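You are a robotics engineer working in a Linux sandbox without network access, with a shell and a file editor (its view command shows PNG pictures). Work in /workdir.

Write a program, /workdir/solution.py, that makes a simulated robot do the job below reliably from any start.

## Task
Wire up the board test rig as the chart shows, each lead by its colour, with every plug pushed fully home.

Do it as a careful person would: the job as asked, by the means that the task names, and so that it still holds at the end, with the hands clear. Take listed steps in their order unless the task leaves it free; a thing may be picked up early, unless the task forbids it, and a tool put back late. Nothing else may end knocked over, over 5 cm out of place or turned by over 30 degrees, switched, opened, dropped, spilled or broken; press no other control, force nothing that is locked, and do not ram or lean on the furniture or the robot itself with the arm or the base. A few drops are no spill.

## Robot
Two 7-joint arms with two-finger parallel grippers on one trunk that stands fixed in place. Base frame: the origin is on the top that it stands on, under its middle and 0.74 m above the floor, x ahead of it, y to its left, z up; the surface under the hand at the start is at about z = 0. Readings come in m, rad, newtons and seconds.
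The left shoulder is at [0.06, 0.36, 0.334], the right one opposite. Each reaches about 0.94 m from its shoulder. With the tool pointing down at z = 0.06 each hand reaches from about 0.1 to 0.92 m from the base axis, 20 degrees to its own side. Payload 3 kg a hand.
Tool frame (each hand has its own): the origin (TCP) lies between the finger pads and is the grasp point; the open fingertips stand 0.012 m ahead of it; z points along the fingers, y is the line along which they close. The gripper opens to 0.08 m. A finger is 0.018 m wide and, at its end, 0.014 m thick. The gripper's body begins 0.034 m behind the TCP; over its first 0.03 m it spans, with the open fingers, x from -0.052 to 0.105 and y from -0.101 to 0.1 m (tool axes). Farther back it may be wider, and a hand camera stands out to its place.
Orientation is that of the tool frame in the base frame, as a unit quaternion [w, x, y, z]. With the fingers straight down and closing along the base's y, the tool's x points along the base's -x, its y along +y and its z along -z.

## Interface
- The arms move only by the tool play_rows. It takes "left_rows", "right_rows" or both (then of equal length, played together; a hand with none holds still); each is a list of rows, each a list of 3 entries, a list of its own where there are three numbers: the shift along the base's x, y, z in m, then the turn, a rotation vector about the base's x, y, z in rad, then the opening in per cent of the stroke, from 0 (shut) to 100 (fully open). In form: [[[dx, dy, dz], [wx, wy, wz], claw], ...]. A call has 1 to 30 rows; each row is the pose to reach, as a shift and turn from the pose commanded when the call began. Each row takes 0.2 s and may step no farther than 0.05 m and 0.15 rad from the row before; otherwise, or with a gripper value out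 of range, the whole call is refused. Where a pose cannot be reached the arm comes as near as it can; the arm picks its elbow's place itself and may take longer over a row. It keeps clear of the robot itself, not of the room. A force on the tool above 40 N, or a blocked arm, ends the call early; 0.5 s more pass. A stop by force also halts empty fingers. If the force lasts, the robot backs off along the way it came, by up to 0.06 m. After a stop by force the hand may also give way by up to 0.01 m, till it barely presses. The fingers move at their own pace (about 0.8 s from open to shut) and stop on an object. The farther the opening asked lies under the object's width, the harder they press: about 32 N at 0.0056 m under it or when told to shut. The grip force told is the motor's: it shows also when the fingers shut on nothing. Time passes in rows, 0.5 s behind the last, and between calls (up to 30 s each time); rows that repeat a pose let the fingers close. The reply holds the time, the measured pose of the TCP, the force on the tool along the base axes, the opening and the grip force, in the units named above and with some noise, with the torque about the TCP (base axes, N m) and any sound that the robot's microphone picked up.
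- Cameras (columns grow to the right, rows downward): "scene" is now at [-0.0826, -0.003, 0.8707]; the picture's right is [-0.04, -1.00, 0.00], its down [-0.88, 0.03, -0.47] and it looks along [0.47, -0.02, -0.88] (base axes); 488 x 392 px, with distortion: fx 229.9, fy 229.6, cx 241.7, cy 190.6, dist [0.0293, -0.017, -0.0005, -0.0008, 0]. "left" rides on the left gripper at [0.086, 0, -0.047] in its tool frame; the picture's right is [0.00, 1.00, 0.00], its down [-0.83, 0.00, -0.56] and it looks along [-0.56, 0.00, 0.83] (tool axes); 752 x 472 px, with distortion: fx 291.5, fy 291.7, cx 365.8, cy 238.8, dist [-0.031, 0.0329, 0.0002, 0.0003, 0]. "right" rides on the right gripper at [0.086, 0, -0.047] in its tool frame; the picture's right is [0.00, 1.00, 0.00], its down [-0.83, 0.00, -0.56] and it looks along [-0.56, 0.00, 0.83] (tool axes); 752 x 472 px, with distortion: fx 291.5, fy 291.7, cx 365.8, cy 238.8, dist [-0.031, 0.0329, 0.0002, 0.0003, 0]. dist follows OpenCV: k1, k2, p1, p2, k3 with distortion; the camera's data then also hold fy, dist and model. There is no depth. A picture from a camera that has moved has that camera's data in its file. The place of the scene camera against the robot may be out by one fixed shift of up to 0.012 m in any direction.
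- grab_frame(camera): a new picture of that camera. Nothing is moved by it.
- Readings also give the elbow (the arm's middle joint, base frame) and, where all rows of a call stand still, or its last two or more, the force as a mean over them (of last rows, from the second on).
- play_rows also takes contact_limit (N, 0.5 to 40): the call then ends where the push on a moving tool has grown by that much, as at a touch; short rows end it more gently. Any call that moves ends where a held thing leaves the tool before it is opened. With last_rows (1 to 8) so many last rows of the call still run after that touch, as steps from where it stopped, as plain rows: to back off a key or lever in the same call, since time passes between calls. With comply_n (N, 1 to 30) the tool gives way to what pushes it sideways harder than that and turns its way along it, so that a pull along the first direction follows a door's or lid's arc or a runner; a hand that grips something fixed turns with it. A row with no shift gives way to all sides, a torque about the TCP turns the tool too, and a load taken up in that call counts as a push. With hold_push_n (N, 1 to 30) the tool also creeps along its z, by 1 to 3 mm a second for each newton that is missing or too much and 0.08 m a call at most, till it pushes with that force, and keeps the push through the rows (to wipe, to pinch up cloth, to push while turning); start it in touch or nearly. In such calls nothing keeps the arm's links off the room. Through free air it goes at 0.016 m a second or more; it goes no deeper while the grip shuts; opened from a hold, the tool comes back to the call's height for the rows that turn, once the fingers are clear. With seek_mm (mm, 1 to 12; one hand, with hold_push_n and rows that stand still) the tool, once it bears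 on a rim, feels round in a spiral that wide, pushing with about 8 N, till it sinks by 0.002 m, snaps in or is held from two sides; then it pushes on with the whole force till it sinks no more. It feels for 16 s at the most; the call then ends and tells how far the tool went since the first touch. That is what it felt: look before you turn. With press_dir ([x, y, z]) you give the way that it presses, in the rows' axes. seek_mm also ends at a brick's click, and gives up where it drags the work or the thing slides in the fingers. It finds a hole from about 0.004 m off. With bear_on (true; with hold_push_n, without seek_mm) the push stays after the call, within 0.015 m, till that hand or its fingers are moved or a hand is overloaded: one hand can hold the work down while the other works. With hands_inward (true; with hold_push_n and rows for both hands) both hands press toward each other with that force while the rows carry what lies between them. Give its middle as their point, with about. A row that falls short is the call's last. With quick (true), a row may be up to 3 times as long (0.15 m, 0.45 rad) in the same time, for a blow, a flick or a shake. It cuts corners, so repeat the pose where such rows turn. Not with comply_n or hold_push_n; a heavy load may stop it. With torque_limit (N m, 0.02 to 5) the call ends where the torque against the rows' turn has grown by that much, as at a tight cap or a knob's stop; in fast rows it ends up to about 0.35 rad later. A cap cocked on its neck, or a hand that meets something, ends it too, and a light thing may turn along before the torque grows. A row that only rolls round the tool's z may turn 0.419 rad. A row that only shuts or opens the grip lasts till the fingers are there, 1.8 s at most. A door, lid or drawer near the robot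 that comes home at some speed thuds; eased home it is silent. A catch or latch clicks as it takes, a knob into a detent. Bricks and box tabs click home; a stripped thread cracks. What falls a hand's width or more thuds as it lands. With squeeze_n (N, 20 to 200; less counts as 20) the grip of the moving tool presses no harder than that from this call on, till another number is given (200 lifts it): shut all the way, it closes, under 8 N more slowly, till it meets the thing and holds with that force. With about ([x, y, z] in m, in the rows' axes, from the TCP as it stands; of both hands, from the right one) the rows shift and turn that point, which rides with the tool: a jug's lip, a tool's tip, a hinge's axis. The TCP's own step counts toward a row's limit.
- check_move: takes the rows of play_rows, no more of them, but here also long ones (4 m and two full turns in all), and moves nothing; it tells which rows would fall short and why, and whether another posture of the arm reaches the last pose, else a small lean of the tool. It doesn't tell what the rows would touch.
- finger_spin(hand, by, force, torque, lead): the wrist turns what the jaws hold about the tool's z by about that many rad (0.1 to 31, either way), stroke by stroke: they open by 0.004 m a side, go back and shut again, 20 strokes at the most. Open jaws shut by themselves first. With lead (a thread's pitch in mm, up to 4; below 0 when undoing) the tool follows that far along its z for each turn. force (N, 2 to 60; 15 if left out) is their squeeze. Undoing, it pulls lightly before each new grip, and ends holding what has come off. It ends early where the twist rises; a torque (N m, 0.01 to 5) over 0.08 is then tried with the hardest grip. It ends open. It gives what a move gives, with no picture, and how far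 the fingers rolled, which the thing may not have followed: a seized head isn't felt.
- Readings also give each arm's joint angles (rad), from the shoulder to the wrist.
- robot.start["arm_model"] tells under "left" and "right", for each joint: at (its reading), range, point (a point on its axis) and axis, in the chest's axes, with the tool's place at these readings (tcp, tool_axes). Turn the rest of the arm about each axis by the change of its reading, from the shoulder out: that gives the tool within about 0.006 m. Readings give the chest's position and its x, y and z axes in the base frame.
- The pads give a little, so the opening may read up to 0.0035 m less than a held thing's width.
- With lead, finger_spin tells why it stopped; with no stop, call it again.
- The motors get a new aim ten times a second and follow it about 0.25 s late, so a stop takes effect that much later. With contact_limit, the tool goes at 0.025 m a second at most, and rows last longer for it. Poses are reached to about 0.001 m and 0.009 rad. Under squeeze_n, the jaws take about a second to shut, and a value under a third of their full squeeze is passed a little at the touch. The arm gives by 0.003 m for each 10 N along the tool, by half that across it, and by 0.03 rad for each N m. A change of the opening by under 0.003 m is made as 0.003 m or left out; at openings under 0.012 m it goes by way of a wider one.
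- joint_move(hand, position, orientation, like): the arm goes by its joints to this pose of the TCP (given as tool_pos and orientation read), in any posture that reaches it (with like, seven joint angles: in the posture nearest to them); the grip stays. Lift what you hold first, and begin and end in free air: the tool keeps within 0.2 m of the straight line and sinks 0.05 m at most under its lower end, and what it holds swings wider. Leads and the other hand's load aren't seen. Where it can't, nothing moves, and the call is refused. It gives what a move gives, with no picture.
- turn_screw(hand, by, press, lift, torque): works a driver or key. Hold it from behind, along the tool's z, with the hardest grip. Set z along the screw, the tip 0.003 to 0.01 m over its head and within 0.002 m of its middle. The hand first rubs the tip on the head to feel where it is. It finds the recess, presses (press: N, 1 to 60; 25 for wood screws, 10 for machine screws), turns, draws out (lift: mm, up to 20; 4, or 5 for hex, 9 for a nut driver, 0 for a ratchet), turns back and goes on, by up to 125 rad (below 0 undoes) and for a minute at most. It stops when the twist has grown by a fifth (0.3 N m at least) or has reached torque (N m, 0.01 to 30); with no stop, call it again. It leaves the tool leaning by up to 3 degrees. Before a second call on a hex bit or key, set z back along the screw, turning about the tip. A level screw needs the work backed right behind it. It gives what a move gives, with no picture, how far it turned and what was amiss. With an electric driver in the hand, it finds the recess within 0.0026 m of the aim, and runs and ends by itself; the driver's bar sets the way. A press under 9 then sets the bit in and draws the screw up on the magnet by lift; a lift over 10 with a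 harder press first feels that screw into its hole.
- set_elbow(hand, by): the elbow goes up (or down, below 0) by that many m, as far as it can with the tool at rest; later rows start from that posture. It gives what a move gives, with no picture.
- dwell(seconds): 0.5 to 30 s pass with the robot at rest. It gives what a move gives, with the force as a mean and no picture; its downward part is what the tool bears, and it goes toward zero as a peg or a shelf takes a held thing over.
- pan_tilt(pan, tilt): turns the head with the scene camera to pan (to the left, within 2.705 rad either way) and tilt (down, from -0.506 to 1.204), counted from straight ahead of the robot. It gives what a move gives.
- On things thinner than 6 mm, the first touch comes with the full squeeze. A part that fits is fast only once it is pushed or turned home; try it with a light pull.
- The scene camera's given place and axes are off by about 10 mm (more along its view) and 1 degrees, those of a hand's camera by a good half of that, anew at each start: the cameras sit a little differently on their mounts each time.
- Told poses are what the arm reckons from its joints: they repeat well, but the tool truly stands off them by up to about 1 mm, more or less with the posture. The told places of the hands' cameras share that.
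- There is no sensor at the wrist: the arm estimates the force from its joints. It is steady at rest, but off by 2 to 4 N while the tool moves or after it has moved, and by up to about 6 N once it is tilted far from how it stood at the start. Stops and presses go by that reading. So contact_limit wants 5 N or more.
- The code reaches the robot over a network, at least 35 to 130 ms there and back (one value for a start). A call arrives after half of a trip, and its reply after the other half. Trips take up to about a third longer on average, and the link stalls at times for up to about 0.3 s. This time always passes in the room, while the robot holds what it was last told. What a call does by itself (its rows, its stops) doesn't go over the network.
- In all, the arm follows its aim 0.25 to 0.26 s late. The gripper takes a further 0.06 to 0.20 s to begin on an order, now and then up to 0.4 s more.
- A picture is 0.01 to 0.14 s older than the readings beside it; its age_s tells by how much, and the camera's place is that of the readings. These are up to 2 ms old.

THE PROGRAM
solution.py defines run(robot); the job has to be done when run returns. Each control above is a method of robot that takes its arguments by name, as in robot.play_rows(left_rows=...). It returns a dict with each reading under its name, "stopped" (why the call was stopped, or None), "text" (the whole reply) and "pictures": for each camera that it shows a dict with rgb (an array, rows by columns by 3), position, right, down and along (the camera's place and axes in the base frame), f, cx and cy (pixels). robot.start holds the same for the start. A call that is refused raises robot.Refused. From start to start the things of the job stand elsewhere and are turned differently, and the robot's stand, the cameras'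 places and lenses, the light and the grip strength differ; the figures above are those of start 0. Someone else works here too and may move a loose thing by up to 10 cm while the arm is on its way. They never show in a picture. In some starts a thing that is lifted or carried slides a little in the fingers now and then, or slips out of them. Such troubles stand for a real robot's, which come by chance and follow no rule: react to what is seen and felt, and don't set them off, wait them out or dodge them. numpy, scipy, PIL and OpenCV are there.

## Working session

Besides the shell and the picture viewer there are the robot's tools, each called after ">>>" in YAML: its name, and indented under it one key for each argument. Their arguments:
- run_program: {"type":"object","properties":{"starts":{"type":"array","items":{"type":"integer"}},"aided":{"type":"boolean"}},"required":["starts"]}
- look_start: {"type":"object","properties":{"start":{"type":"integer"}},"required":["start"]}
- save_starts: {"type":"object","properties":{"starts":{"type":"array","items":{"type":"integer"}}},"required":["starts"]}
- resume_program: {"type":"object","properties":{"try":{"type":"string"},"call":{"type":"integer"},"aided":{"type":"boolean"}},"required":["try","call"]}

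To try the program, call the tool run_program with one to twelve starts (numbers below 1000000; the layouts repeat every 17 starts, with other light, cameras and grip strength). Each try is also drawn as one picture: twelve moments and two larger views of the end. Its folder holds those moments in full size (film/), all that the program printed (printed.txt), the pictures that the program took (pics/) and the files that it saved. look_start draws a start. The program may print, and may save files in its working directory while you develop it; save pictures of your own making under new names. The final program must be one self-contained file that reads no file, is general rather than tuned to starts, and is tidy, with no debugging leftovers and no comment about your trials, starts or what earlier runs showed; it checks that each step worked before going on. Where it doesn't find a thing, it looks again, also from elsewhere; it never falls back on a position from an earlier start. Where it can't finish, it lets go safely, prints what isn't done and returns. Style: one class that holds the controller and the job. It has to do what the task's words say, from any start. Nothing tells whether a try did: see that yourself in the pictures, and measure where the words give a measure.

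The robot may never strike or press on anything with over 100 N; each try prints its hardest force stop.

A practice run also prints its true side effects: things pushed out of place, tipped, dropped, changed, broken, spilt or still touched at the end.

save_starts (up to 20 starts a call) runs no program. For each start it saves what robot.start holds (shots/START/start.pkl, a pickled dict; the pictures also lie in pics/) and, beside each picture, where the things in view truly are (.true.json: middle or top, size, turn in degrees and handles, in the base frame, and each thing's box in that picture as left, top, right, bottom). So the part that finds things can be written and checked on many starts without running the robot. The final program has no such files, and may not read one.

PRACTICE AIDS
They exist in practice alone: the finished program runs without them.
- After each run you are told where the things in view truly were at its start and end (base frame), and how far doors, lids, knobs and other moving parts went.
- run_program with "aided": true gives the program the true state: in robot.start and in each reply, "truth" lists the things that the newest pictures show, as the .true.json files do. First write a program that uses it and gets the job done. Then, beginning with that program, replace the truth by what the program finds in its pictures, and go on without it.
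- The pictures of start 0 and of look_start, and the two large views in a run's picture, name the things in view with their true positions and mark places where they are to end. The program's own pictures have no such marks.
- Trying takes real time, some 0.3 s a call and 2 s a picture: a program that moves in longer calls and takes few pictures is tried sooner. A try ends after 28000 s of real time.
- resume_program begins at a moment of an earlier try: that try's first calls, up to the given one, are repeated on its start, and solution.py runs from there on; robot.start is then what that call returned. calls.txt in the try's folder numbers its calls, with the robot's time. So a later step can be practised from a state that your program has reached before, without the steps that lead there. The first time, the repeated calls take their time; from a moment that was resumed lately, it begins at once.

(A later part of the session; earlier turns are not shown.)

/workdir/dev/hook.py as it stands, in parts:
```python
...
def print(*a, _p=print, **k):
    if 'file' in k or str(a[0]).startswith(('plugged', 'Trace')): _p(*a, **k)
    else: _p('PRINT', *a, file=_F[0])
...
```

```bash
cd /workdir; cat > dev/t130.py <<'E'
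import glob,re,collections
rows=[]
for r in sorted(glob.glob('runs/03[3-9]*')+glob.glob('runs/04[01]*')):
    try: L=open(r+'/notes.txt').read().split('\n')
    except: continue
    idx=[i for i,l in enumerate(L) if l.startswith('> carry_out')]+[len(L)]
    for a,b in zip(idx,idx[1:]):
        l=L[a]
        if 'FETCH' not in l: continue
        m=re.search(r'<at \[\s*(-?[\d.]+)\s+(-?[\d.]+)\s*\] yaw (\S+) tilt (\S+) (b\d+ l\d+ h\d+)> land (\S+)',l)
        x=float(m.group(1)); lifted=m.group(6)!='None'
        kind='body' if -30<x<0 else 'pin' if x>=0 else 'boot' if x>-40 else 'cable'
        ev=[k[:60] for k in L[a:b] if k.startswith('PRINT') or k.startswith('> shed')]
        rows.append((r[5:],kind,lifted,x,m.group(5),ev,l[13:60]))
c=collections.Counter((k,l) for _,k,l,*_ in rows); e=collections.Counter((k,l) for _,k,l,_,_,ev,_ in rows if ev)
for k in c: print(k,c[k],e[k])
for r in rows:
    if r[1]=='cable' and (r[5] or r[2]): print(r)
E
python3 dev/t130.py | cut -c1-260
```

```text
('cable', False) 75 36
('body', False) 146 6
('body', True) 71 6
('cable', True) 6 1
('pin', False) 22 8
('pin', True) 2 0
('boot', False) 5 3
('035_start101', 'cable', False, -54.0, 'b0 l0 h0', ['PRINT Trouble with the yellow lead: its plug cannot be broug'], 'FETCH l <yellow [ 330.4 -168.     6.8] yaw -2 c')
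('035_start91', 'cable', False, -83.7, 'b0 l0 h0', ['> shed_cable (0.070, 1)', '> shed_cable (0.006, 1)'], 'FETCH r <yellow [312.7 148.9   6.2] yaw 23 c1.8')
('035_start91', 'cable', False, -53.9, 'b0 l4 h0', ['PRINT Trouble with the white lead: its plug cannot be brough'], 'FETCH r <white [319.3 164.    5.8] yaw 16 c1.77')
('035_start92', 'cable', False, -43.4, 'b0 l0 h0', ['PRINT Trouble: the cable is not between the fingers', '> shed_cable (0.070, 1)', '> shed_cable (0.006, 1)', '> shed_cable (0.070, 1)', '> shed_cable (0.070, 2)'], 'FETCH r <green [462.4 -48.8   7.2] yaw -5 c
('035_start92', 'cable', False, -73.7, 'b0 l0 h0', ['PRINT Trouble: the cable is not between the fingers', '> shed_cable (0.070, 1)', 'PRINT Trouble with the green lead: a plug lies where no hand', 'PRINT Trouble: the lead is caught or has left the fingers'], 
('035_start92', 'cable', False, -154.9, 'b0 l0 h2', ['PRINT Trouble: the lead is caught or has left the fingers', 'PRINT The plug is put down on the spot: the lead is caught o'], 'FETCH l <green [462.6 -58.    7.6] yaw 3 c1.60>')
('035_start92', 'cable', False, -63.4, 'b0 l0 h0', ['PRINT Trouble: the cable is not between the fingers', '> shed_cable (0.070, 1)'], 'FETCH l <green [462.1 -54.3   7.3] yaw -5 c1.55')
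('035_start92', 'cable', False, -63.9, 'b0 l0 h0', ['PRINT Trouble: the cable is not between the fingers', '> shed_cable (0.070, 1)'], 'FETCH l <green [471.1 -55.    7.3] yaw -0 c1.17')
('035_start92', 'cable', False, -53.5, 'b0 l0 h0', ['PRINT Trouble: the cable is not between the fingers', '> shed_cable (0.070, 1)', '> shed_cable (0.006, 1)', '> shed_cable (0.070, 1)'], 'FETCH l <green [470.  -54.3   7.1] yaw -1 c1.20')
('035_start92', 'cable', False, -62.9, 'b0 l0 h40', ['PRINT Trouble: something lies under the hand', '> shed_cable (0.070, 1)', '> shed_cable (0.006, 1)'], 'FETCH l <green [469.7 -52.5   6.7] yaw -6 c1.16')
('035_start92', 'cable', False, -62.6, 'b0 l0 h27', ['PRINT Trouble: something lies under the hand', '> shed_cable (0.070, 1)', '> shed_cable (0.006, 1)'], 'FETCH l <green [469.1 -50.5   6.3] yaw 2 c1.13>')
('035_start92', 'cable', False, -105.8, 'b0 l0 h0', ['PRINT Trouble: the cable is not between the fingers', '> shed_cable (0.070, 1)'], 'FETCH l <green [468.9 -56.8   6.3] yaw -1 c1.14')
('035_start92', 'cable', False, -115.4, 'b0 l0 h0', ['PRINT Trouble: the cable is not between the fingers', '> shed_cable (0.070, 1)'], 'FETCH l <green [468.4 -52.    6.3] yaw -0 c1.13')
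('035_start92', 'cable', False, -126.2, 'b0 l0 h0', ['PRINT Trouble: the cable is not between the fingers', '> shed_cable (0.070, 1)'], 'FETCH l <green [468.8 -52.8   6.3] yaw -1 c1.13')
('035_start92', 'cable', False, -137.0, 'b0 l0 h0', ['PRINT Trouble: the cable is not between the fingers', '> shed_cable (0.070, 1)'], 'FETCH l <green [468.6 -53.    6.3] yaw -1 c1.14')
('035_start92', 'cable', False, -147.0, 'b0 l0 h0', ['PRINT Trouble: the cable is not between the fingers', '> shed_cable (0.070, 1)'], 'FETCH l <green [467.9 -52.7   6.3] yaw -0 c1.14')
('035_start92', 'cable', False, -118.2, 'b0 l0 h0', ['PRINT Trouble: the cable is not between the fingers', '> shed_cable (0.070, 1)'], 'FETCH l <green [467.  -53.1   6.2] yaw 0 c1.13>')
('035_start92', 'cable', False, -114.4, 'b0 l0 h0', ['PRINT Trouble: the cable is not between the fingers', '> shed_cable (0.070, 1)', '> shed_cable (0.006, 1)', '> shed_cable (0.070, 1)'], 'FETCH l <green [467.4 -48.9   6.3] yaw -2 c1.17')
('035_start92', 'cable', False, -106.8, 'b0 l0 h0', ['PRINT Trouble: the cable is not between the fingers', '> shed_cable (0.070, 1)', '> shed_cable (0.006, 1)', '> shed_cable (0.070, 1)', 'PRINT Trouble with the green lead: its plug cannot be brough'], 'FETCH
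('035_start92', 'cable', False, -111.8, 'b0 l0 h0', ['PRINT Trouble: the cable is not between the fingers', '> shed_cable (0.070, 1)', '> shed_cable (0.006, 1)'], 'FETCH r <green [464.3 -56.8   7.1] yaw 5 c1.17>')
('035_start92', 'cable', False, -103.7, 'b0 l0 h0', ['PRINT Trouble: the cable is not between the fingers', '> shed_cable (0.070, 1)', '> shed_cable (0.006, 1)'], 'FETCH r <green [464.9 -51.7   6.2] yaw -1 c1.19')
('035_start92', 'cable', False, -126.1, 'b0 l0 h0', ['PRINT Trouble: the cable is not between the fingers', '> shed_cable (0.070, 1)', '> shed_cable (0.006, 1)'], 'FETCH r <green [465.1 -52.7   6.5] yaw -2 c1.17')
('035_start92', 'cable', False, -107.6, 'b0 l0 h0', ['PRINT Trouble: the cable is not between the fingers', '> shed_cable (0.070, 1)', '> shed_cable (0.006, 1)', '> shed_cable (0.070, 1)'], 'FETCH r <green [463.5 -53.1   7. ] yaw -2 c1.19')
('035_start92', 'cable', False, -139.3, 'b0 l0 h0', ['PRINT Trouble: the cable is not between the fingers', '> shed_cable (0.070, 1)'], 'FETCH r <green [463.4 -51.9   6.9] yaw -8 c1.19')
('035_start92', 'cable', False, -145.9, 'b0 l0 h0', ['PRINT Trouble: the cable is not between the fingers', '> shed_cable (0.070, 1)', '> shed_cable (0.006, 1)', '> shed_cable (0.070, 1)', '> shed_cable (0.070, 2)', '> shed_cable (0.006, 2)', '> shed_cable (0.
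('035_start94', 'cable', True, -64.0, 'b0 l5 h0', [], 'FETCH l <yellow [348.8  66.3   6.2] yaw 32 c1.8')
('039_start111', 'cable', True, -54.0, 'b0 l1 h0', [], 'FETCH r <yellow [347.1  65.3   6.4] yaw 34 c1.8')
('039_start111', 'cable', False, -139.2, 'b0 l0 h11', ['PRINT Trouble: the cable is not between the fingers'], 'FETCH l <black [385.  418.7   5.6] yaw 86 c1.85')
('039_start111', 'cable', False, -136.7, 'b0 l0 h0', ['PRINT Trouble: the cable is not between the fingers'], 'FETCH l <black [380.5 421.8   5.5] yaw 92 c1.73')
('039_start111', 'cable', False, -146.9, 'b0 l0 h0', ['PRINT Trouble: the cable is not between the fingers'], 'FETCH l <black [379.1 421.7   5.5] yaw 90 c1.84')
('039_start111', 'cable', False, -122.7, 'b0 l1 h13', ['PRINT Trouble: the cable is not between the fingers'], 'FETCH l <black [393.  408.7   5.9] yaw 90 c1.87')
('039_start111', 'cable', False, -135.6, 'b0 l12 h35', ['PRINT Trouble: the cable is not between the fingers'], 'FETCH l <black [393.2 419.1   5.5] yaw 83 c1.84')
('039_start111', 'cable', False, -44.0, 'b0 l0 h141', ['PRINT Trouble: the cable is not between the fingers'], 'FETCH l <black [393.3 421.    5.4] yaw 82 c1.87')
('039_start111', 'cable', False, -163.2, 'b0 l0 h0', ['PRINT Trouble: something lies under the hand'], 'FETCH l <black [451.3 135.8   5.6] yaw 38 c1.37')
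('039_start111', 'cable', False, -129.1, 'b0 l0 h0', ['PRINT Trouble: the cable is not between the fingers'], 'FETCH l <black [431.8 393.1   5.2] yaw 43 c1.55')
('040_start128', 'cable', True, -64.0, 'b0 l0 h0', [], 'FETCH r <yellow [338.4  85.2   6.7] yaw 28 c1.9')
('040_start145', 'cable', False, -54.0, 'b0 l0 h0', ['PRINT Trouble: stopped in row 1 (left hand): the force on th'], 'FETCH l <black [444.8 343.6   4.9] yaw 13 c1.70')
('040_start145', 'cable', True, -54.0, 'b0 l2 h0', ['PRINT Trouble: stopped in row 1 (left hand): the force on th'], 'FETCH l <yellow [350.4  66.3   6.7] yaw 34 c1.8')
('041_start151', 'cable', False, -73.9, 'b0 l0 h10', ['PRINT Trouble: the cable is not between the fingers'], 'FETCH r <yellow [386.9 -38.5   6.6] yaw -87 c1.')
('041_start159', 'cable', False, -112.8, 'b0 l36 h0', ['PRINT Trouble: the cable is not between the fingers'], 'FETCH r <green [381.4  17.8   7.6] yaw -4 c1.91')
('041_start162', 'cable', True, -74.0, 'b0 l3 h0', [], 'FETCH r <yellow [337.9  85.6   6.9] yaw 28 c1.9')
('041_start179', 'cable', True, -64.0, 'b0 l0 h0', [], 'FETCH r <yellow [338.   86.    6.8] yaw 28 c1.9')
```

```bash
cd /workdir; cat dev/show.sh dev/pics.py; grep -n -E '^(PRINT|> carry_out|= next_action|> start_over|> reseat|= crossings)' runs/041_start162/notes.txt | cut -c1-200 | head -50; grep -n -B22 'FETCH r <yellow' runs/041_start162/notes.txt | cut -c1-260
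```

```text
show () 
{ 
    awk -v lo=$2 -v hi=$3 '{ if (match($0,/^   #[0-9]+/)) n=substr($0,5,RLENGTH-4)+0; if (n>=lo && n<=hi) print }' runs/$1/notes.txt | sed 's/  */ /g' | cut -c1-${4:-230}
}
import sys; sys.path.insert(0,'/workdir/dev')
from viz import *
D=load(sys.argv[1]); ims=[]
for n in map(int,sys.argv[2:]):
    im=getview(D,n).rgb.copy(); im=np.clip(im*(120/np.median(im)),0,255).astype(np.uint8); cv2.putText(im,str(n),(5,25),0,.8,(255,0,255),2); ims.append(im)
sheet(ims,2)
32:= crossings [('red', 'black'), ('yellow', 'white')]
36:= crossings [('red', 'black')]
58:= crossings [('red', 'black'), ('yellow', 'white')]
64:= crossings [('red', 'black'), ('yellow', 'white')]
72:= crossings [('red', 'black'), ('yellow', 'white')]
73:= next_action (black, 0.400, False)
89:> carry_out (FETCH l <black [401.9 377.6   5. ] yaw 18 c1.95> >507 <at [-24.   0.] yaw -0.0 tilt 0.00 b1 l1 h0> land None cost -2.9)
118:> carry_out (FETCH l <black [441.9 343.5   7.2] yaw 13 c1.69> >457 <at [-53.8  -1.1] yaw -0.1 tilt 0.00 b0 l2 h0> land None cost -1.2)
148:= crossings [('yellow', 'white')]
149:= next_action (blue, -0.320, False)
160:> carry_out (FETCH l <blue [ 413.7 -180.     6.7] yaw -17 c1.93> >-263 <at [-24.   0.] yaw 0.0 tilt 0.00 b0 l0 h0> land None cost -2.7)
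186:> carry_out (FETCH l <blue [ 426.4 -141.     6.1] yaw -6 c1.95> >-178 <at [-24.   0.] yaw -0.0 tilt 0.20 b0 l0 h0> land None cost -3.1)
215:= crossings [('yellow', 'white')]
216:= next_action (white, None, False)
223:> carry_out (PLUG l <white [380.   -9.1   5.7] yaw -5 c1.91> >jig USB <at [-21.   0.] yaw 0.0 tilt 0.25 b0 l0 h0> land None cost -2.8)
263:> carry_out (PLUG l <white [429.6 -63.9   5.5] yaw 2 c1.94> >flash unit USB <at [-21.   0.] yaw 0.0 tilt 0.25 b0 l0 h0> land None cost -2.9)
317:= crossings []
318:= next_action (green, None, False)
328:> carry_out (PLUG r <green [357.9 144.    6.5] yaw 11 c1.93> >jig GND <at [-21.   0.] yaw 0.0 tilt 0.25 b0 l0 h0> land None cost -1.9)
372:> carry_out (PLUG r <green [355.6 184.5   7.3] yaw 41 c1.95> >voltage meter COM <at [-21.   0.] yaw 0.0 tilt 0.28 b0 l0 h0> land None cost -2.3)
420:= crossings []
421:= next_action (red, None, False)
431:> carry_out (PLUG l <red [424.4 274.9   6.9] yaw -35 c1.92> >current meter A <at [-21.   0.] yaw 0.2 tilt 0.40 b0 l0 h0> land None cost -1.0)
472:> carry_out (PLUG l <red [402.3 236.7   7.9] yaw -21 c1.96> >supply + <at [-21.   0.] yaw 0.2 tilt 0.48 b0 l0 h0> land None cost -0.8)
517:= crossings []
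518:= next_action (yellow, 0.080, True)
536:> carry_out (FETCH r <yellow [337.9  85.6   6.9] yaw 28 c1.90> >173 <at [-74.   -0.3] yaw 0.0 tilt 0.00 b0 l3 h0> land [380.5 122.7   0. ] cost 0.4)
596:= crossings []
597:= next_action (black, None, False)
608:> carry_out (PLUG l <black [369.5 516.8   4.8] yaw 67 c1.63> >supply - <at [-21.   0.] yaw 0.0 tilt 0.53 b0 l0 h0> land None cost -0.4)
653:> carry_out (PLUG l <black [411.7 435.9   5.4] yaw 49 c1.93> >jig BAT- <at [-21.   0.] yaw -0.8 tilt 0.25 b0 l0 h153> land None cost 3.6)
714:= crossings []
715:= next_action (yellow, None, False)
780:PRINT Trouble with the yellow lead: no loose plug was found
781:= next_action (blue, None, False)
792:> carry_out (PLUG l <blue [ 379.  -180.2    6.3] yaw -7 c1.94> >voltage meter V <at [-21.   0.] yaw 0.0 tilt 0.28 b0 l0 h0> land None cost -1.3)
842:> carry_out (PLUG r <blue [ 384.1 -220.7    7.3] yaw -42 c1.96> >jig RAIL <at [-21.   0.] yaw 0.2 tilt 0.25 b0 l0 h0> land None cost -0.9)
927:> reseat (yellow, jig BAT+)
941:> reseat (yellow, current meter COM)
1010:PRINT Trouble with the yellow lead: no loose plug was found
1058:> reseat (yellow, jig BAT+)
1072:> reseat (yellow, current meter COM)
1141:PRINT Trouble with the yellow lead: no loose plug was found
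1189:> reseat (yellow, jig BAT+)
1203:> reseat (yellow, current meter COM)
1272:PRINT Trouble with the yellow lead: no loose plug was found
1320:> reseat (yellow, jig BAT+)
1334:> reseat (yellow, current meter COM)
1403:PRINT Trouble with the yellow lead: no loose plug was found
1453:PRINT Not done: the yellow lead is not in the socket current meter COM.
514-   #335 joint l t666  -> [ 344.7 -190.1  240.2] F [-0.3 -1.5  1.5] g20.7 q [ 1.9  0.9 -1.3  1.7  1.   1.6  0.5]   
515-   #336 PIC
516-= look_down <yellow [348.   66.    6.4] yaw 31 c1.81> <yellow [339.   85.    5.6] yaw 27 c1.81> <blue [ 379.8 -222.3    6.5] yaw -18 c1.93> <blue [ 378.7 -179.     6.2] yaw -7 c1.92>
517-= crossings []
518-= next_action (yellow, 0.080, True)
519-   #337 joint l t670  -> [361.8   5.8 240.1] F [-0.8 -0.8  0.7] g20.7 q [ 2.2  0.8 -1.6  2.2  0.9  1.6  0.1]   
520-   #338 joint l t671  -> [374.9 161.8 240.3] F [-0.3 -0.6  1.1] g20.7 q [ 2.2  0.9 -1.9  2.5  0.9  1.6 -0.2]   
521-   #339 PIC
522-= look_down <black [402.5 463.3   5.6] yaw 8 c1.88> <yellow [338.3  84.4   6.1] yaw 28 c1.84> <yellow [347.4  66.    5.1] yaw 31 c1.83>
523-> locate (yellow)
524-   #340 joint l t674  -> [407.8  74.8 149.9] F [-0.9 -0.6  1.8] g20.7 q [ 2.   0.9 -1.4  2.3  1.   1.4 -0.1]   
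525-   #341 PIC
526-= look_down <yellow [337.9  85.6   6.9] yaw 28 c1.90> <yellow [347.1  67.    6.6] yaw 32 c1.85>
527-= locate <yellow [337.9  85.6   6.9] yaw 28 c1.90> <yellow [347.1  67.    6.6] yaw 32 c1.85>
528-= laying_pose (0.120, [320.  186.9  14. ] e[180.   0. 180.])
529-= laying_pose (0.120, [320.  186.9  14. ] e[180.   0. 180.])
530-= laying_pose (0.000, [320.6 136.7  14. ] e[180.   0. 180.])
531-= laying_pose (0.000, [320.6 136.7  14. ] e[180.   0. 180.])
532-   #342 joint l t683  -> [525.6 230.7 534.8] F [-0.3  0.3  2.3] g20.7 q [ 2.   0.9 -2.3  2.   0.8  1.5 -0.3]   
533-   #343 joint l t684  -> [599.9 330.5 780.3] F [ 0.8 -1.6  1.3] g20.7 q [ 2.1  0.3 -2.3  1.4  0.4  1.3 -0.2]   
534-   #344 joint r t688  -> [ 461.5 -229.7  449. ] F [-2.  -0.7  1.2] g20.7 q [ 2.2  1.  -2.3  2.3  0.8  1.5 -0.4]   
535-   #345 joint r t688  -> [ 420.3 -199.8  349.5] F [-0.5 -0.1 -1.2] g20.7 q [ 2.4  1.  -2.2  2.5  0.8  1.4 -0.2]   
536:> carry_out (FETCH r <yellow [337.9  85.6   6.9] yaw 28 c1.90> >173 <at [-74.   -0.3] yaw 0.0 tilt 0.00 b0 l3 h0> land [380.5 122.7   0. ] cost 0.4)
537-> approach (<yellow [337.9  85.6   6.9] yaw 28 c1.90>, <at [-74.   -0.3] yaw 0.0 tilt 0.00 b0 l3 h0>)
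538-   #346 joint r t690  -> [353.1 -71.8 243.2] F [-2.  -0.3  0.7] g20.7 q [ 2.6  0.9 -1.9  2.5  0.9  1.2 -0.2]   
539-   #347 joint r t691  -> [325.6 -20.2 199.3] F [-1.9  0.4  0.5] g20.7 q [ 2.6  0.7 -1.7  2.5  0.9  1.  -0.1]   
540-   #348 joint r t692  -> [312.7   5.5 177.8] F [-1.1  0.4 -1. ] g20.7 q [ 2.6  0.4 -1.6  2.5  0.6  0.7  0.1]   
541-   #349 joint r t694  -> [298.7  31.7 157.3] F [-2.2 -2.6  0.2] g20.7 q [ 2.   0.1 -0.9  2.5  0.1  0.6  0.5]   
542-   #350 joint r t696  -> [285.   56.4 135.3] F [-2.4  0.1  0.2] g20.7 q [ 1.4  0.1 -0.3  2.5  0.1  0.5  0.5]   
543-   #351 play_ r t697 [  0.    0.7 -77. ] -> [285.3  58.2  57.7] F [-2.4  0.7 -0.4] g15.6 q    
544-   #352 play_ r t698 [ -0.3  -1.1 -25.2] -> [284.9  56.6  32.9] F [-2.  -0.5  0.2] g15.6 q    
545-= approach [285.   57.1  12.3] e[-180.    0. -151.]
546-   #353 play_ r t702 [  0.1   0.5 -20.6] -> [285.4  57.2  12.5] F [-1.6  0.5  2.5] g15.6 q    
547-   #354 play_ r t704 [0. 0. 0.] -> [285.4  57.   12.5] F [-1.4  0.8  1.4] g2.5 q    
548-   #355 play_ r t708 [ 0.   0.  82.5] -> [284.5  56.8  94.8] F [-0.7  0.1  0. ] g2.5 q [ 1.4  0.3 -0.3  2.5  0.2  0.4  0.5]   
549:> lay_out (FETCH r <yellow [337.9  85.6   6.9] yaw 28 c1.90> >173 <at [-74.   -0.3] yaw 0.0 tilt 0.00 b0 l3 h0> land [380.5 122.7   0. ] cost 0.4)
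--
551-   #357 play_ r t712 [-5.7 -4.7 25.4] -> [269.8  42.3 170.2] F [-1.7 -1.1 -1.3] g2.5 q [ 1.3  0.  -0.3  2.5  0.   0.6  0.3]   
552-   #358 joint r t715  -> [270.   42.2 170.6] F [-1.3  1.3  0.7] g2.5 q [ 2.7  0.4 -1.5  2.5  0.6  0.7 -0.1]   
553-   #359 play_ r t718 [ 0.   0.5 60.5] -> [270.4  42.8 230.7] F [-0.9 -2.  -0.7] g2.5 q [ 2.9  0.6 -1.8  2.5  0.7  1.  -0.5]   
554-   #360 joint r t719  -> [270.4  42.5 231.5] F [-1.9 -0.6 -0.3] g2.5 q [ 2.8  0.8 -1.8  2.4  0.9  1.1 -0.7]   
555-   #361 play_ r t722 [-0.4  0.2 60.7] -> [269.6  42.2 292.2] F [-1.6 -0.5  0. ] g2.5 q [ 2.9  0.8 -1.9  2.4  0.8  1.2 -0.9]   
556-   #362 joint r t723  -> [269.9  42.4 292.2] F [-1.4 -0.2  0.9] g2.5 q [ 2.8  1.  -1.9  2.4  1.   1.4 -1. ]   
557-   #363 play_ r t726 [ 0.1  0.3 61.1] -> [270.3  42.5 353.5] F [-1.4  0.6 -0.8] g2.5 q [ 2.8  1.  -2.   2.3  0.9  1.5 -1.3]   
558-   #364 play_ r t729 [-0.3  0.2 60.9] -> [270.   42.8 414.8] F [-1.6 -0.4 -1.4] g2.5 q [ 2.7  1.  -2.1  2.1  0.8  1.7 -1.6]   
559-   #365 play_ r t731 [ 0.  -0.1 30.2] -> [270.2  42.5 444.7] F [-1.9 -0.1 -0.2] g2.5 q [ 2.7  1.  -2.1  2.1  0.8  1.7 -1.7]   
560-   #366 play_ r t734 [45.2 50.2  0.1] -> [314.8  93.  444.8] F [-2.8  1.1  0.8] g2.5 q [ 2.5  0.8 -1.9  1.9  0.8  1.7 -1.9]   
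561-   #367 play_ r t738 [45.8 49.8  0.2] -> [361.2 142.6 444.7] F [-2.2  0.1 -0.4] g2.5 q [ 2.2  0.7 -1.7  1.6  0.8  1.7 -2.1]   
562-   #368 play_ r t740 [ -0.6   0.2 -39.7] -> [360.7 142.8 405. ] F [-1.2  0.3  0.7] g2.5 q [ 2.2  0.7 -1.6  1.6  0.8  1.7 -2.2]   
563-   #369 play_ r t741 [ -0.1   0.  -20. ] -> [360.4 143.5 384.9] F [-0.1  0.8 -0.2] g2.5 q [ 2.1  0.7 -1.6  1.7  0.8  1.7 -2.2]   
564-   #370 play_ r t744 [-33.1   2.9 -59.9] -> [327.  146.3 325.1] F [-1.9 -0.7 -1. ] g2.5 q [ 2.2  0.8 -1.5  1.8  0.9  1.6 -2.2]   
565-   #371 play_ r t746 [-16.3   1.9 -30.1] -> [311.  148.2 295.2] F [-1.1 -1.8  0.8] g2.5 q [ 2.2  0.8 -1.5  1.8  1.   1.6 -2.2]   
566-   #372 play_ r t750 [-26.9   6.8 -66.9] -> [284.4 154.5 228.2] F [-0.4 -1.6  1.5] g2.5 q [ 2.2  0.8 -1.4  1.9  1.1  1.6 -2.1]   
567-   #373 play_ r t752 [-13.7   4.  -33.2] -> [270.3 158.2 195.1] F [-1.4 -0.2  0.5] g2.5 q [ 2.2  0.9 -1.3  1.9  1.1  1.5 -2.1]   
568-   #374 play_ r t753 [  4.9   8.  -14.5] -> [275.4 166.3 180.3] F [-2.1 -0.2 -0.1] g2.5 q [ 2.2  0.9 -1.3  1.9  1.2  1.5 -1.8]   
569-   #375 play_ r t754 [  4.3   7.6 -14.2] -> [279.4 174.1 165.8] F [-3.  -0.6  0.9] g2.5 q [ 2.1  0.9 -1.3  1.9  1.2  1.5 -1.5]   
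570-   #376 play_ r t756 [  4.8   7.6 -14.1] -> [284.7 182.  151.9] F [-1.6  0.4  0.6] g2.5 q [ 2.1  0.9 -1.2  1.9  1.2  1.4 -1.3]   
571-   #377 play_ r t757 [  4.    7.4 -14.7] -> [288.4 189.2 137.7] F [-1.5  0.2  0.5] g2.5 q [ 2.   0.9 -1.2  1.8  1.2  1.4 -1. ]   
572-   #378 play_ r t758 [ 2.6  4.1 -7.7] -> [290.6 193.  129.7] F [-2.4 -0.4  0.8] g2.5 q [ 2.   0.9 -1.1  1.8  1.1  1.4 -0.8]   
573:> lay_down (FETCH r <yellow [337.9  85.6   6.9] yaw 28 c1.90> >173 <at [-74.   -0.3] yaw 0.0 tilt 0.00 b0 l3 h0> land [380.5 122.7   0. ] cost 0.4)
```

```bash
cd /workdir; python3 dev/pics.py 041_start162 339 341; sed -n 573,600p runs/041_start162/notes.txt | cut -c1-220
```

```text
> lay_down (FETCH r <yellow [337.9  85.6   6.9] yaw 28 c1.90> >173 <at [-74.   -0.3] yaw 0.0 tilt 0.00 b0 l3 h0> land [380.5 122.7   0. ] cost 0.4)
= laying_pose (0.001, [320.9 172.7  14. ] e[180.   0. 180.])
   #379 play_ r t759 [15.6 -4.5 -7.7] -> [306.9 188.8 122.2] F [-2.  -0.3  1. ] g2.5 q [ 2.   0.9 -1.1  1.9  1.2  1.3 -0.6]   
   #380 play_ r t761 [14.9 -4.8 -7.9] -> [321.7 183.6 114.6] F [-2.4 -0.4 -1.1] g2.5 q [ 2.   0.9 -1.1  1.9  1.1  1.2 -0.3]   
   #381 play_ r t762 [15.7 -4.2 -8. ] -> [337.8 179.4 106.4] F [-1.  -0.1  0.2] g2.5 q [ 2.   0.9 -1.1  1.9  1.1  1.1 -0. ]   
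   #382 play_ r t763 [15.2 -4.5 -7.5] -> [352.9 175.4  99. ] F [-2.1  0.3  1.2] g2.5 q [ 2.   0.9 -1.   1.9  1.   1.   0.3]   
   #383 play_ r t764 [ 8.  -2.7 -4. ] -> [360.6 172.3  94.6] F [-2.9  0.  -0.8] g2.5 q [ 2.   0.9 -1.   1.9  1.   1.   0.5]   
   #384 play_ r t766 [  0.3   0.4 -40.6] -> [360.4 173.1  54.1] F [-2.2 -1.3  1.6] g2.5 q    
   #385 play_ r t768 [-39.5  -0.4 -40.1] -> [321.7 172.7  14.3] F [-0.8 -1.1  0.8] g2.5 q    
   #386 play_ r t770 [0. 0. 0.] -> [321.7 172.6  14. ] F [-0.9 -1.2  0.5] g14.5 q    
   #387 play_ r t774 [ 0.  0. 81.] -> [320.9 172.7  95.1] F [-1.3  0.5 -0.9] g14.5 q [ 2.   0.8 -0.9  2.   0.8  0.8  0.6]   
   #388 play_ r t775 [0. 0. 0.] -> [321.  172.7  94.8] F [-1.3  0.5 -0.9] g0.0 q    
   #389 play_ r t777 [0. 0. 0.] -> [321.  172.6  94.7] F [-1.3  0.5 -0.9] g15.0 q    
   #390 play_ r t784 [  0.    0.  155.3] -> [321.  172.6 250.6] F [-2.   0.9 -1.2] g15.0 q [ 2.2  0.5 -1.2  2.   0.6  1.   0.7]   
   #391 play_ r t791 [  0.    0.  169.4] -> [321.3 172.7 419.2] F [-2.8 -0.4  1.4] g15.0 q [ 2.3  0.4 -1.4  1.7  0.4  1.4  0.9]   
   #392 joint r t793  -> [345.2 189.2 239.7] F [-2.3  0.   1. ] g15.0 q [ 1.7  0.6 -0.9  1.7  0.7  1.4  0.6]   
   #393 PIC
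= look_down <black [404.  461.2   5.4] yaw 9 c1.99> <black [370.7 511.6   5.7] yaw 67 c1.72> <yellow [283.8 192.6   6.5] yaw -49 c1.92> <yellow [412.4 288.8   6.7] yaw -10 c1.52>
   #394 joint r t796  -> [345.5  74.8 239.4] F [-0.5  0.7  0.2] g15.0 q [ 2.1  0.6 -1.4  2.1  0.8  1.4  0.4]   
   #395 joint r t798  -> [345.4 -77.  240.5] F [-2.3 -1.2  1.4] g15.0 q [ 2.4  0.8 -1.8  2.4  0.9  1.5  0. ]   
   #396 joint r t799  -> [ 345.1 -189.9  239.9] F [-1.4 -0.8  0.4] g15.0 q [ 2.3  0.9 -2.   2.6  0.8  1.5 -0.2]   
   #397 PIC
= look_down <yellow [271.9 -29.6   5. ] yaw 84 c1.76> <yellow [ 423.8 -125.     6.7] yaw -13 c1.60> <blue [ 378.9 -181.2    6.3] yaw -8 c1.94> <blue [ 380.2 -224.6    6.4] yaw -18 c1.93>
= crossings []
= next_action (black, None, False)
> locate (black)
   #398 joint r t803  -> [ 504.4 -276.9  578.1] F [-1.9 -1.  -0.3] g15.0 q [ 2.1  0.8 -2.4  2.   0.6  1.5 -0.3] thud, thud  
   #399 joint r t805  -> [ 600.1 -329.6  780.1] F [-2.8 -0.3  0.1] g15.0 q [ 2.1  0.3 -2.3  1.4  0.4  1.3 -0.2]   
```

View /tmp/m.png

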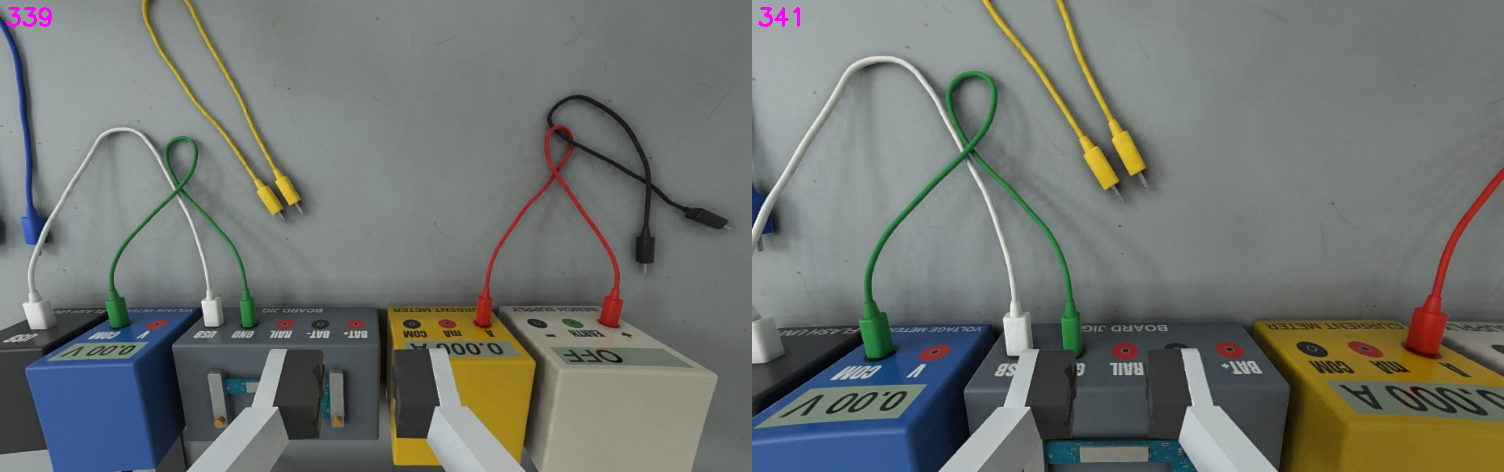

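```bash
cd /workdir; python3 dev/pics.py 041_start162 393 397; cat src/f_plug.py
```

```text
# ---------------------------------------------------------------- seeing the plugs

def body_points(shape):
    """Points on a plug's body, a box with rounded edges, in the plug's frame."""
    normals = box_points((-1, 1), (-1, 1), (-1, 1), 0.9)
    normals /= np.linalg.norm(normals, axis=1, keepdims=True)
    normals = np.vstack([normals, np.eye(3), -np.eye(3)])
    corners = box_points((EDGE_RADIUS - BODY_LENGTH, -EDGE_RADIUS),
                         np.array([-1, 1]) * (shape.half_width - EDGE_RADIUS),
                         np.array([-1, 1]) * (shape.half_height - EDGE_RADIUS), 1.0)
    return (corners[:, None] + EDGE_RADIUS * normals).reshape(-1, 3)


def outline(view, pose, shape, count=72):
    """Points of the body's outline (plug's frame) with their outward normals in the picture."""
    points = body_points(shape)
    pixels = project(view, place(pose, points))
    hull = cv2.convexHull(pixels.astype(np.float32), returnPoints=False)[:, 0]
    hull = np.r_[hull, hull[0]]
    way = np.r_[0, np.cumsum(np.linalg.norm(np.diff(pixels[hull], axis=0), axis=1))]
    stops = np.linspace(0, way[-1], count, endpoint=False)
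    points = np.column_stack([np.interp(stops, way, axis) for axis in points[hull].T])
    pixels = project(view, place(pose, points))
    normals = (np.roll(pixels, -1, 0) - np.roll(pixels, 1, 0))[:, ::-1] * [1, -1]
    normals /= np.linalg.norm(normals, axis=1, keepdims=True) + 1e-9
    boot = place(pose, [[-BODY_LENGTH, 0, 0], [-BODY_LENGTH - BOOT_LENGTH - 0.006, 0, -0.001]])
    boot_radius = 0.0038 * view.lens[0, 0] / max(within(view.pose, boot[0])[2], 0.02)
    free = (segment_distance(pixels, *project(view, boot)) > boot_radius) & in_picture(view, pixels)
    return points[free], normals[free]


def edge_drops(share, pixels, normals, span):
    """How steeply the share falls outward at offsets of up to span pixels from each outline point."""
    offsets = np.arange(-span - 1, span + 1.01, 0.25)
    profiles = sample(share, pixels[:, None] + offsets[:, None] * normals[:, None])
    return offsets[4:-4], profiles[:, :-8] - profiles[:, 8:]


def fit_plug(view, grey, colour, pose, spread, reach):
    """Moves a plug's pose till its outline lies on the edges in a picture.

    spread is how far the pose may be off along and about the plug's axes, and reach how many
    pixels off the plug is looked for. Gives the pose and which points of the outline fit.
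    """
    def moved(step):
        pivot = np.array([-BODY_LENGTH / 2, 0, 0])
        rotation = turn(step[3:] * spread[3:])
        return compose(pose, (pivot + step[:3] * spread[:3] - rotation @ pivot, rotation))

    share = colour_share(view.rgb, grey, colour, shades=True)
    step, spread = np.zeros(6), np.asarray(spread, float)
    for span in (None, 3.0, 2.0, 1.5):
        points, normals = outline(view, moved(step), PLUGS[colour])
        if len(points) < 10:
            return pose, np.zeros(1, bool)
        pixels, rows = project(view, place(moved(step), points)), np.arange(len(points))
        offsets, drops = edge_drops(share, pixels, normals, span or reach)
        if span is None:
            shifts = box_points((-reach, reach), (-reach, reach), (0, 0), 0.5)[::2, :2]
            shifts = shifts[np.linalg.norm(shifts, axis=1) < reach]
            columns = np.round(4 * (shifts @ normals.T + reach)).astype(int)
            support = np.sqrt(np.maximum(drops - 0.04, 0))[rows, columns].sum(1)
            edges, found = pixels + shifts[support.argmax()], rows >= 0
        else:
            best = np.argmax(drops * np.exp(-0.5 * (offsets / span) ** 2), axis=1)
            weights = np.maximum(drops, 0) ** 2 * (np.abs(offsets - offsets[best, None]) < 1.3) + 1e-9
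            edges = pixels + normals * (weights @ offsets / weights.sum(1))[:, None]
            found = drops[rows, best] > 0.17

        def misfit(trial):
            return np.sum((project(view, place(moved(trial), points)) - edges) * normals, axis=1)

        def residuals(trial):
            error = misfit(trial)[found] / ((span or reach) / 2.5)
            return np.r_[np.sign(error) * np.sqrt(np.log1p(error ** 2)), trial]

        step = least_squares(residuals, step, max_nfev=8).x
    return moved(step), found & (np.abs(misfit(step)) < 1.0)


def bench_map(view, rig, plugged):
    """The bench round the camera as seen from above, 1 mm to a pixel, with the part that is in sight."""
    camera = within(rig, view.pose[0])
    reach = min(1.1 * camera[2], 0.34)
    depth = np.clip(0.16 - camera[0], 0.2, rig[0][0] - 0.13)
    grid = plane_grid(place(rig, [-0.003, camera[1] + reach, 0.007]), -0.001 * rig[1][:, 1],
                      -0.001 * rig[1][:, 0], int(2000 * reach), int(1000 * depth))
    pixels = project(view, grid)
    hidden = np.zeros(view.rgb.shape[:2], np.uint8)
    for name in plugged:
        block = box_points((-0.036, 0), (-0.009, 0.009), (-0.008, 0.008), 1.0)
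        block = project(view, place((socket_point(rig, name), rig[1]), block))
        cv2.fillConvexPoly(hidden, cv2.convexHull(block.astype(np.int32)), 1)
    under_fingers = pixels[..., 1] < view.lens[1, 2] + 0.34 * view.lens[1, 1]
    shown = in_picture(view, pixels) & under_fingers
    seen = shown & (sample(hidden, pixels, cv2.INTER_NEAREST) == 0)
    shown[-1] = shown[:, 0] = shown[:, -1] = False
    rgb = sample(view.rgb, pixels)
    tint = np.median(rgb[seen], axis=0) if seen.any() else np.ones(3)
    light = np.where(seen, rgb.mean(2), tint.mean()).astype(np.uint8)
    grey = cv2.medianBlur(light, 61)[..., None] * tint / max(tint.mean(), 1)
    inner = cv2.erode(shown.astype(np.uint8), np.ones((45, 45), np.uint8))
    return SimpleNamespace(view=view, grid=grid, rgb=rgb, seen=seen, inner=inner, grey=grey, tint=tint)


def on_map(bench, point):
    """Whether a plug at a point would show on a bench map."""
    corner = bench.grid[0, 0]
    row, column = (round((point - corner) @ (step - corner) / 1e-6) for step in (bench.grid[1, 0], bench.grid[0, 1]))
    return row < bench.inner.shape[0] and 0 <= column < bench.inner.shape[1] and bench.inner[max(row, 0), column]


def plug_pattern(shape, yaw):
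    """Weights that answer with 1 to a plug on the bench map, with its body's middle in the centre."""
    down, across = np.mgrid[-34:35, -34:35] * 0.001
    ahead = -down * np.cos(yaw) - across * np.sin(yaw)
    side = np.abs(down * np.sin(yaw) - across * np.cos(yaw))
    body = (np.abs(ahead) < 0.012) & (side < shape.half_width)
    flanks = body & (side > 0.003)
    tail = (ahead < -0.016) & (ahead > -0.032) & (side < 0.002)
    around = ((np.abs(ahead + 0.004) < 0.018) & (np.abs(side - shape.half_width - 0.008) < 0.002)
              | (np.abs(ahead - 0.023) < 0.003) & (side < shape.half_width))
    parts = ((body, 0.3), (flanks, 0.5), (tail, 0.2), (around, -0.8))
    return sum(weight * part / part.sum() for part, weight in parts).astype(np.float32)


def grey_near(bench, point):
    nearest = np.linalg.norm(bench.grid[::4, ::4] - point, axis=-1).argmin()
    return bench.grey[::4, ::4].reshape(-1, 3)[nearest]


def find_plugs(bench, rig, colour):
    """The loose plugs of one colour in a view from above, the clearest first. In doubt, a plug faces the rig."""
    shape = PLUGS[colour]
    share = colour_share(bench.rgb, bench.grey, colour) * bench.seen
    yaws = np.arange(36) * np.pi / 18
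    answers = np.array([cv2.filter2D(share, -1, plug_pattern(shape, yaw), borderType=cv2.BORDER_CONSTANT)
                        + 0.03 * (np.cos(yaw) - 1) for yaw in yaws])
    best, plugs = answers.max(0) * bench.inner, []
    for _ in range(5):
        row, column = np.unravel_index(best.argmax(), best.shape)
        score = best[row, column]
        if score < 0.3:
            break
        cv2.circle(best, (int(column), int(row)), 11, 0, -1)
        middle = np.r_[bench.grid[row, column, :2], shape.half_height]
        rotation = rig[1] @ heading(yaws[answers[:, row, column].argmax()])
        pose, fits = fit_plug(bench.view, grey_near(bench, middle), colour,
                              (middle + rotation[:, 0] * BODY_LENGTH / 2, rotation),
                              [0.004, 0.004, 0.001, 0.02, 0.02, 0.2], 5.0)
        middle = place(pose, [-BODY_LENGTH / 2, 0, 0])
        if fits.sum() > max(0.5, 1 - score) * max(len(fits), 50) and all(
                np.linalg.norm(middle - other.middle) > 0.011 for other in plugs):
            plugs.append(SimpleNamespace(colour=colour, shape=shape, pose=pose, middle=middle,
                                         clarity=score + fits.mean()))
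    return sorted(plugs, key=lambda plug: -plug.clarity)


def plug_at_socket(bench, socket, colour):
    """The plug of this colour that sticks in a socket, wholly or in part, in a view from above, or None."""
    shape, fitted = PLUGS[colour], []
    for back in (0.0, 0.006, 0.012):
        start = shifted(socket, -back * socket[1][:, 0])
        pose, fits = fit_plug(bench.view, grey_near(bench, start[0] - [0.03, 0, 0]), colour, start,
                              [0.003, 0.001, 0.0005, 0.02, 0.02, 0.05], 4.0)
        out = -within(socket, pose[0])[0]
        if fits.sum() > 0.4 * max(len(fits), 50) and -0.003 < out < shape.pin:
            fitted.append(SimpleNamespace(colour=colour, shape=shape, pose=pose, clarity=fits.mean(), out=out,
                                          bench=bench, middle=place(pose, [-BODY_LENGTH / 2, 0, 0])))
    return max(fitted, key=lambda plug: plug.clarity, default=None)


def lead_masks(bench):
    """Where each lead shows on the bench map; dark patches that only line another lead are its shadow."""
    masks = {}
    for colour in PLUGS:
        grey = cv2.dilate(bench.grey, np.ones((51, 51))) if colour == "white" else bench.grey
        score = colour_score(bench.rgb, grey, colour)
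        shares = {"black": (0.45, 0.55), "white": (0.08, 0.35)}.get(colour, (0.25, 1.0))
        least, most = np.interp(shares, (0, 1), COLOUR_SCALES[colour])
        mask = (score > np.clip(0.55 * cv2.dilate(score, np.ones((7, 7))), least, most)) & bench.seen
        masks[colour] = cv2.morphologyEx(mask.astype(np.uint8), cv2.MORPH_OPEN, np.ones((2, 2)))
    others = cv2.dilate(sum(masks.values()) - masks["black"], np.ones((13, 13)))
    count, labels = cv2.connectedComponents(masks["black"])
    masks["black"] *= np.bincount(labels[others == 0], minlength=count)[labels] > 20
    return masks


def map_leads(bench, rig, plugged):
    """For each colour, the points of the bench map that its lead covers and which of them are as wide as a plug.

    A lead that is plugged in hangs above the bench near the rig, so its points are also given at that height.
    """
    camera, leads = bench.view.pose[0], {}
    for colour, mask in lead_masks(bench).items():
        wide = cv2.morphologyEx(mask, cv2.MORPH_OPEN, cv2.getStructuringElement(cv2.MORPH_ELLIPSE, (9, 9))) > 0
        points = raised = bench.grid[mask > 0]
        hangs = colour in plugged.values()
        for _ in range(2 * hangs):
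            height = np.interp(-within(rig, raised)[:, 0], (0.045, 0.16), (SOCKET_HEIGHT, 0.007))
            raised = camera + (points - camera) * ((camera[2] - height) / (camera[2] - points[:, 2]))[:, None]
        done = list(plugged.values()).count(colour) == 2
        leads[colour] = SimpleNamespace(points=points, raised=raised, wide=wide[mask > 0] & (not done), hangs=hangs)
    return leads


def follow_cable(plug, points):
    """Frames 1 cm apart along a plug's axis and on along its cable, each facing the way to the plug's pin."""
    frames = [(place(plug.pose, [-back, 0, 0]), heading(yaw_of(plug.pose[1]))) for back in (0.014, 0.024, 0.034)]
    hidden = 0
    while len(frames) < 25 and hidden < 4:
        x, y, _ = within(frames[-1], points).T
        ahead = (np.abs(np.hypot(x, y) - 0.01) < 0.002) & (np.abs(y) < -0.7 * x)
        hidden = 0 if ahead.sum() > 3 else hidden + 1
        rotation = frames[-1][1] @ heading(0 if hidden else np.median(np.arctan(y[ahead] / x[ahead])))
        frames.append((frames[-1][0] - 0.01 * rotation[:, 0], rotation))
    return frames[:len(frames) - hidden]


def crossings(loose):
    """The pairs of colours whose loose leads cross each other."""
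    def straddles(first, second):
        along, offset = np.diff(first, axis=0)[:, None], second - first[:-1, None]
        left = along[..., 0] * offset[..., 1] > along[..., 1] * offset[..., 0]
        return left[:, 1:] != left[:, :-1]

    lines = [(colour, np.array([point for point, _ in plug.cable])) for colour in loose for plug in loose[colour]]
    return {frozenset((first, second)) for (first, a), (second, b) in itertools.combinations(lines, 2)
            if first != second and (straddles(a, b) & straddles(b, a).T).any()}


def survey_plug(plug, bench):
    """Notes a plug's cable and what is in the fingers' way near it: other plugs, lying and hanging cables."""
    shape, points, plug.crowding = plug.shape, bench.leads[plug.colour].points, {}
    plug.cable = follow_cable(plug, points)
    plug.other_cable = [frame for other in bench.plugs[plug.colour] if other is not plug
                        for frame in follow_cable(other, points)]
    bodies = [place(other.pose, box_points((0, other.shape.pin), (-0.0015, 0.0015), (0, 0), 0.0015))
              for plugs in bench.plugs.values() for other in plugs if other is not plug]
    lying, hanging = [], []
    for colour, lead in bench.leads.items():
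        x, y, _ = within(plug.pose, lead.points).T
        beside = (x > -BODY_LENGTH - BOOT_LENGTH) & (x < 0.003) & (np.abs(y) < shape.half_width + 0.003)
        own = (x > -0.002) & (x < shape.pin + 0.003) & (np.abs(y) < shape.half_width) & (colour in ("white", "black"))
        if colour == "black":
            own |= beside & (np.abs(y) > shape.half_width - 0.001)
        if colour == plug.colour:
            own |= beside
            for (start, _), (end, _) in zip(plug.cable, plug.cable[1:]):
                own |= segment_distance(lead.points[:, :2], start[:2], end[:2]) < 0.005
        on_top = np.sum(beside & ~own & (np.abs(y) < 0.004)) > 15
        if colour != plug.colour or not lead.hangs:
            bodies.append(lead.points[~own & lead.wide])
        lying.append(lead.raised[~own & (lead.raised[:, 2] < 0.022)])
        hanging.append(lead.raised[~own & (lead.hangs or on_top)])
        near = ~own & (np.abs(x + GRIP_BACK) < 0.016) & (np.abs(y) < 0.026)
        plug.crowding[colour] = min(near.sum() / 100, 0.6) + min(np.sum(near & lead.wide) / 30, 1.5) + on_top
    plug.bodies, plug.lying, plug.hanging = np.vstack(bodies), np.vstack(lying), np.vstack(hanging)


def laid_plug(point):
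    """What is known of a plug that has been laid down and not yet seen again."""
    return SimpleNamespace(middle=point, cable=[(point, np.eye(3))], crowding={})


def area_within(points, frame, xs, half_width):
    """How many square millimetres the points of a bench map cover in a strip along a frame's x axis."""
    x, y, _ = within(frame, points).T
    return int(np.sum((x > xs[0]) & (x < xs[1]) & (np.abs(y) < half_width)))
```

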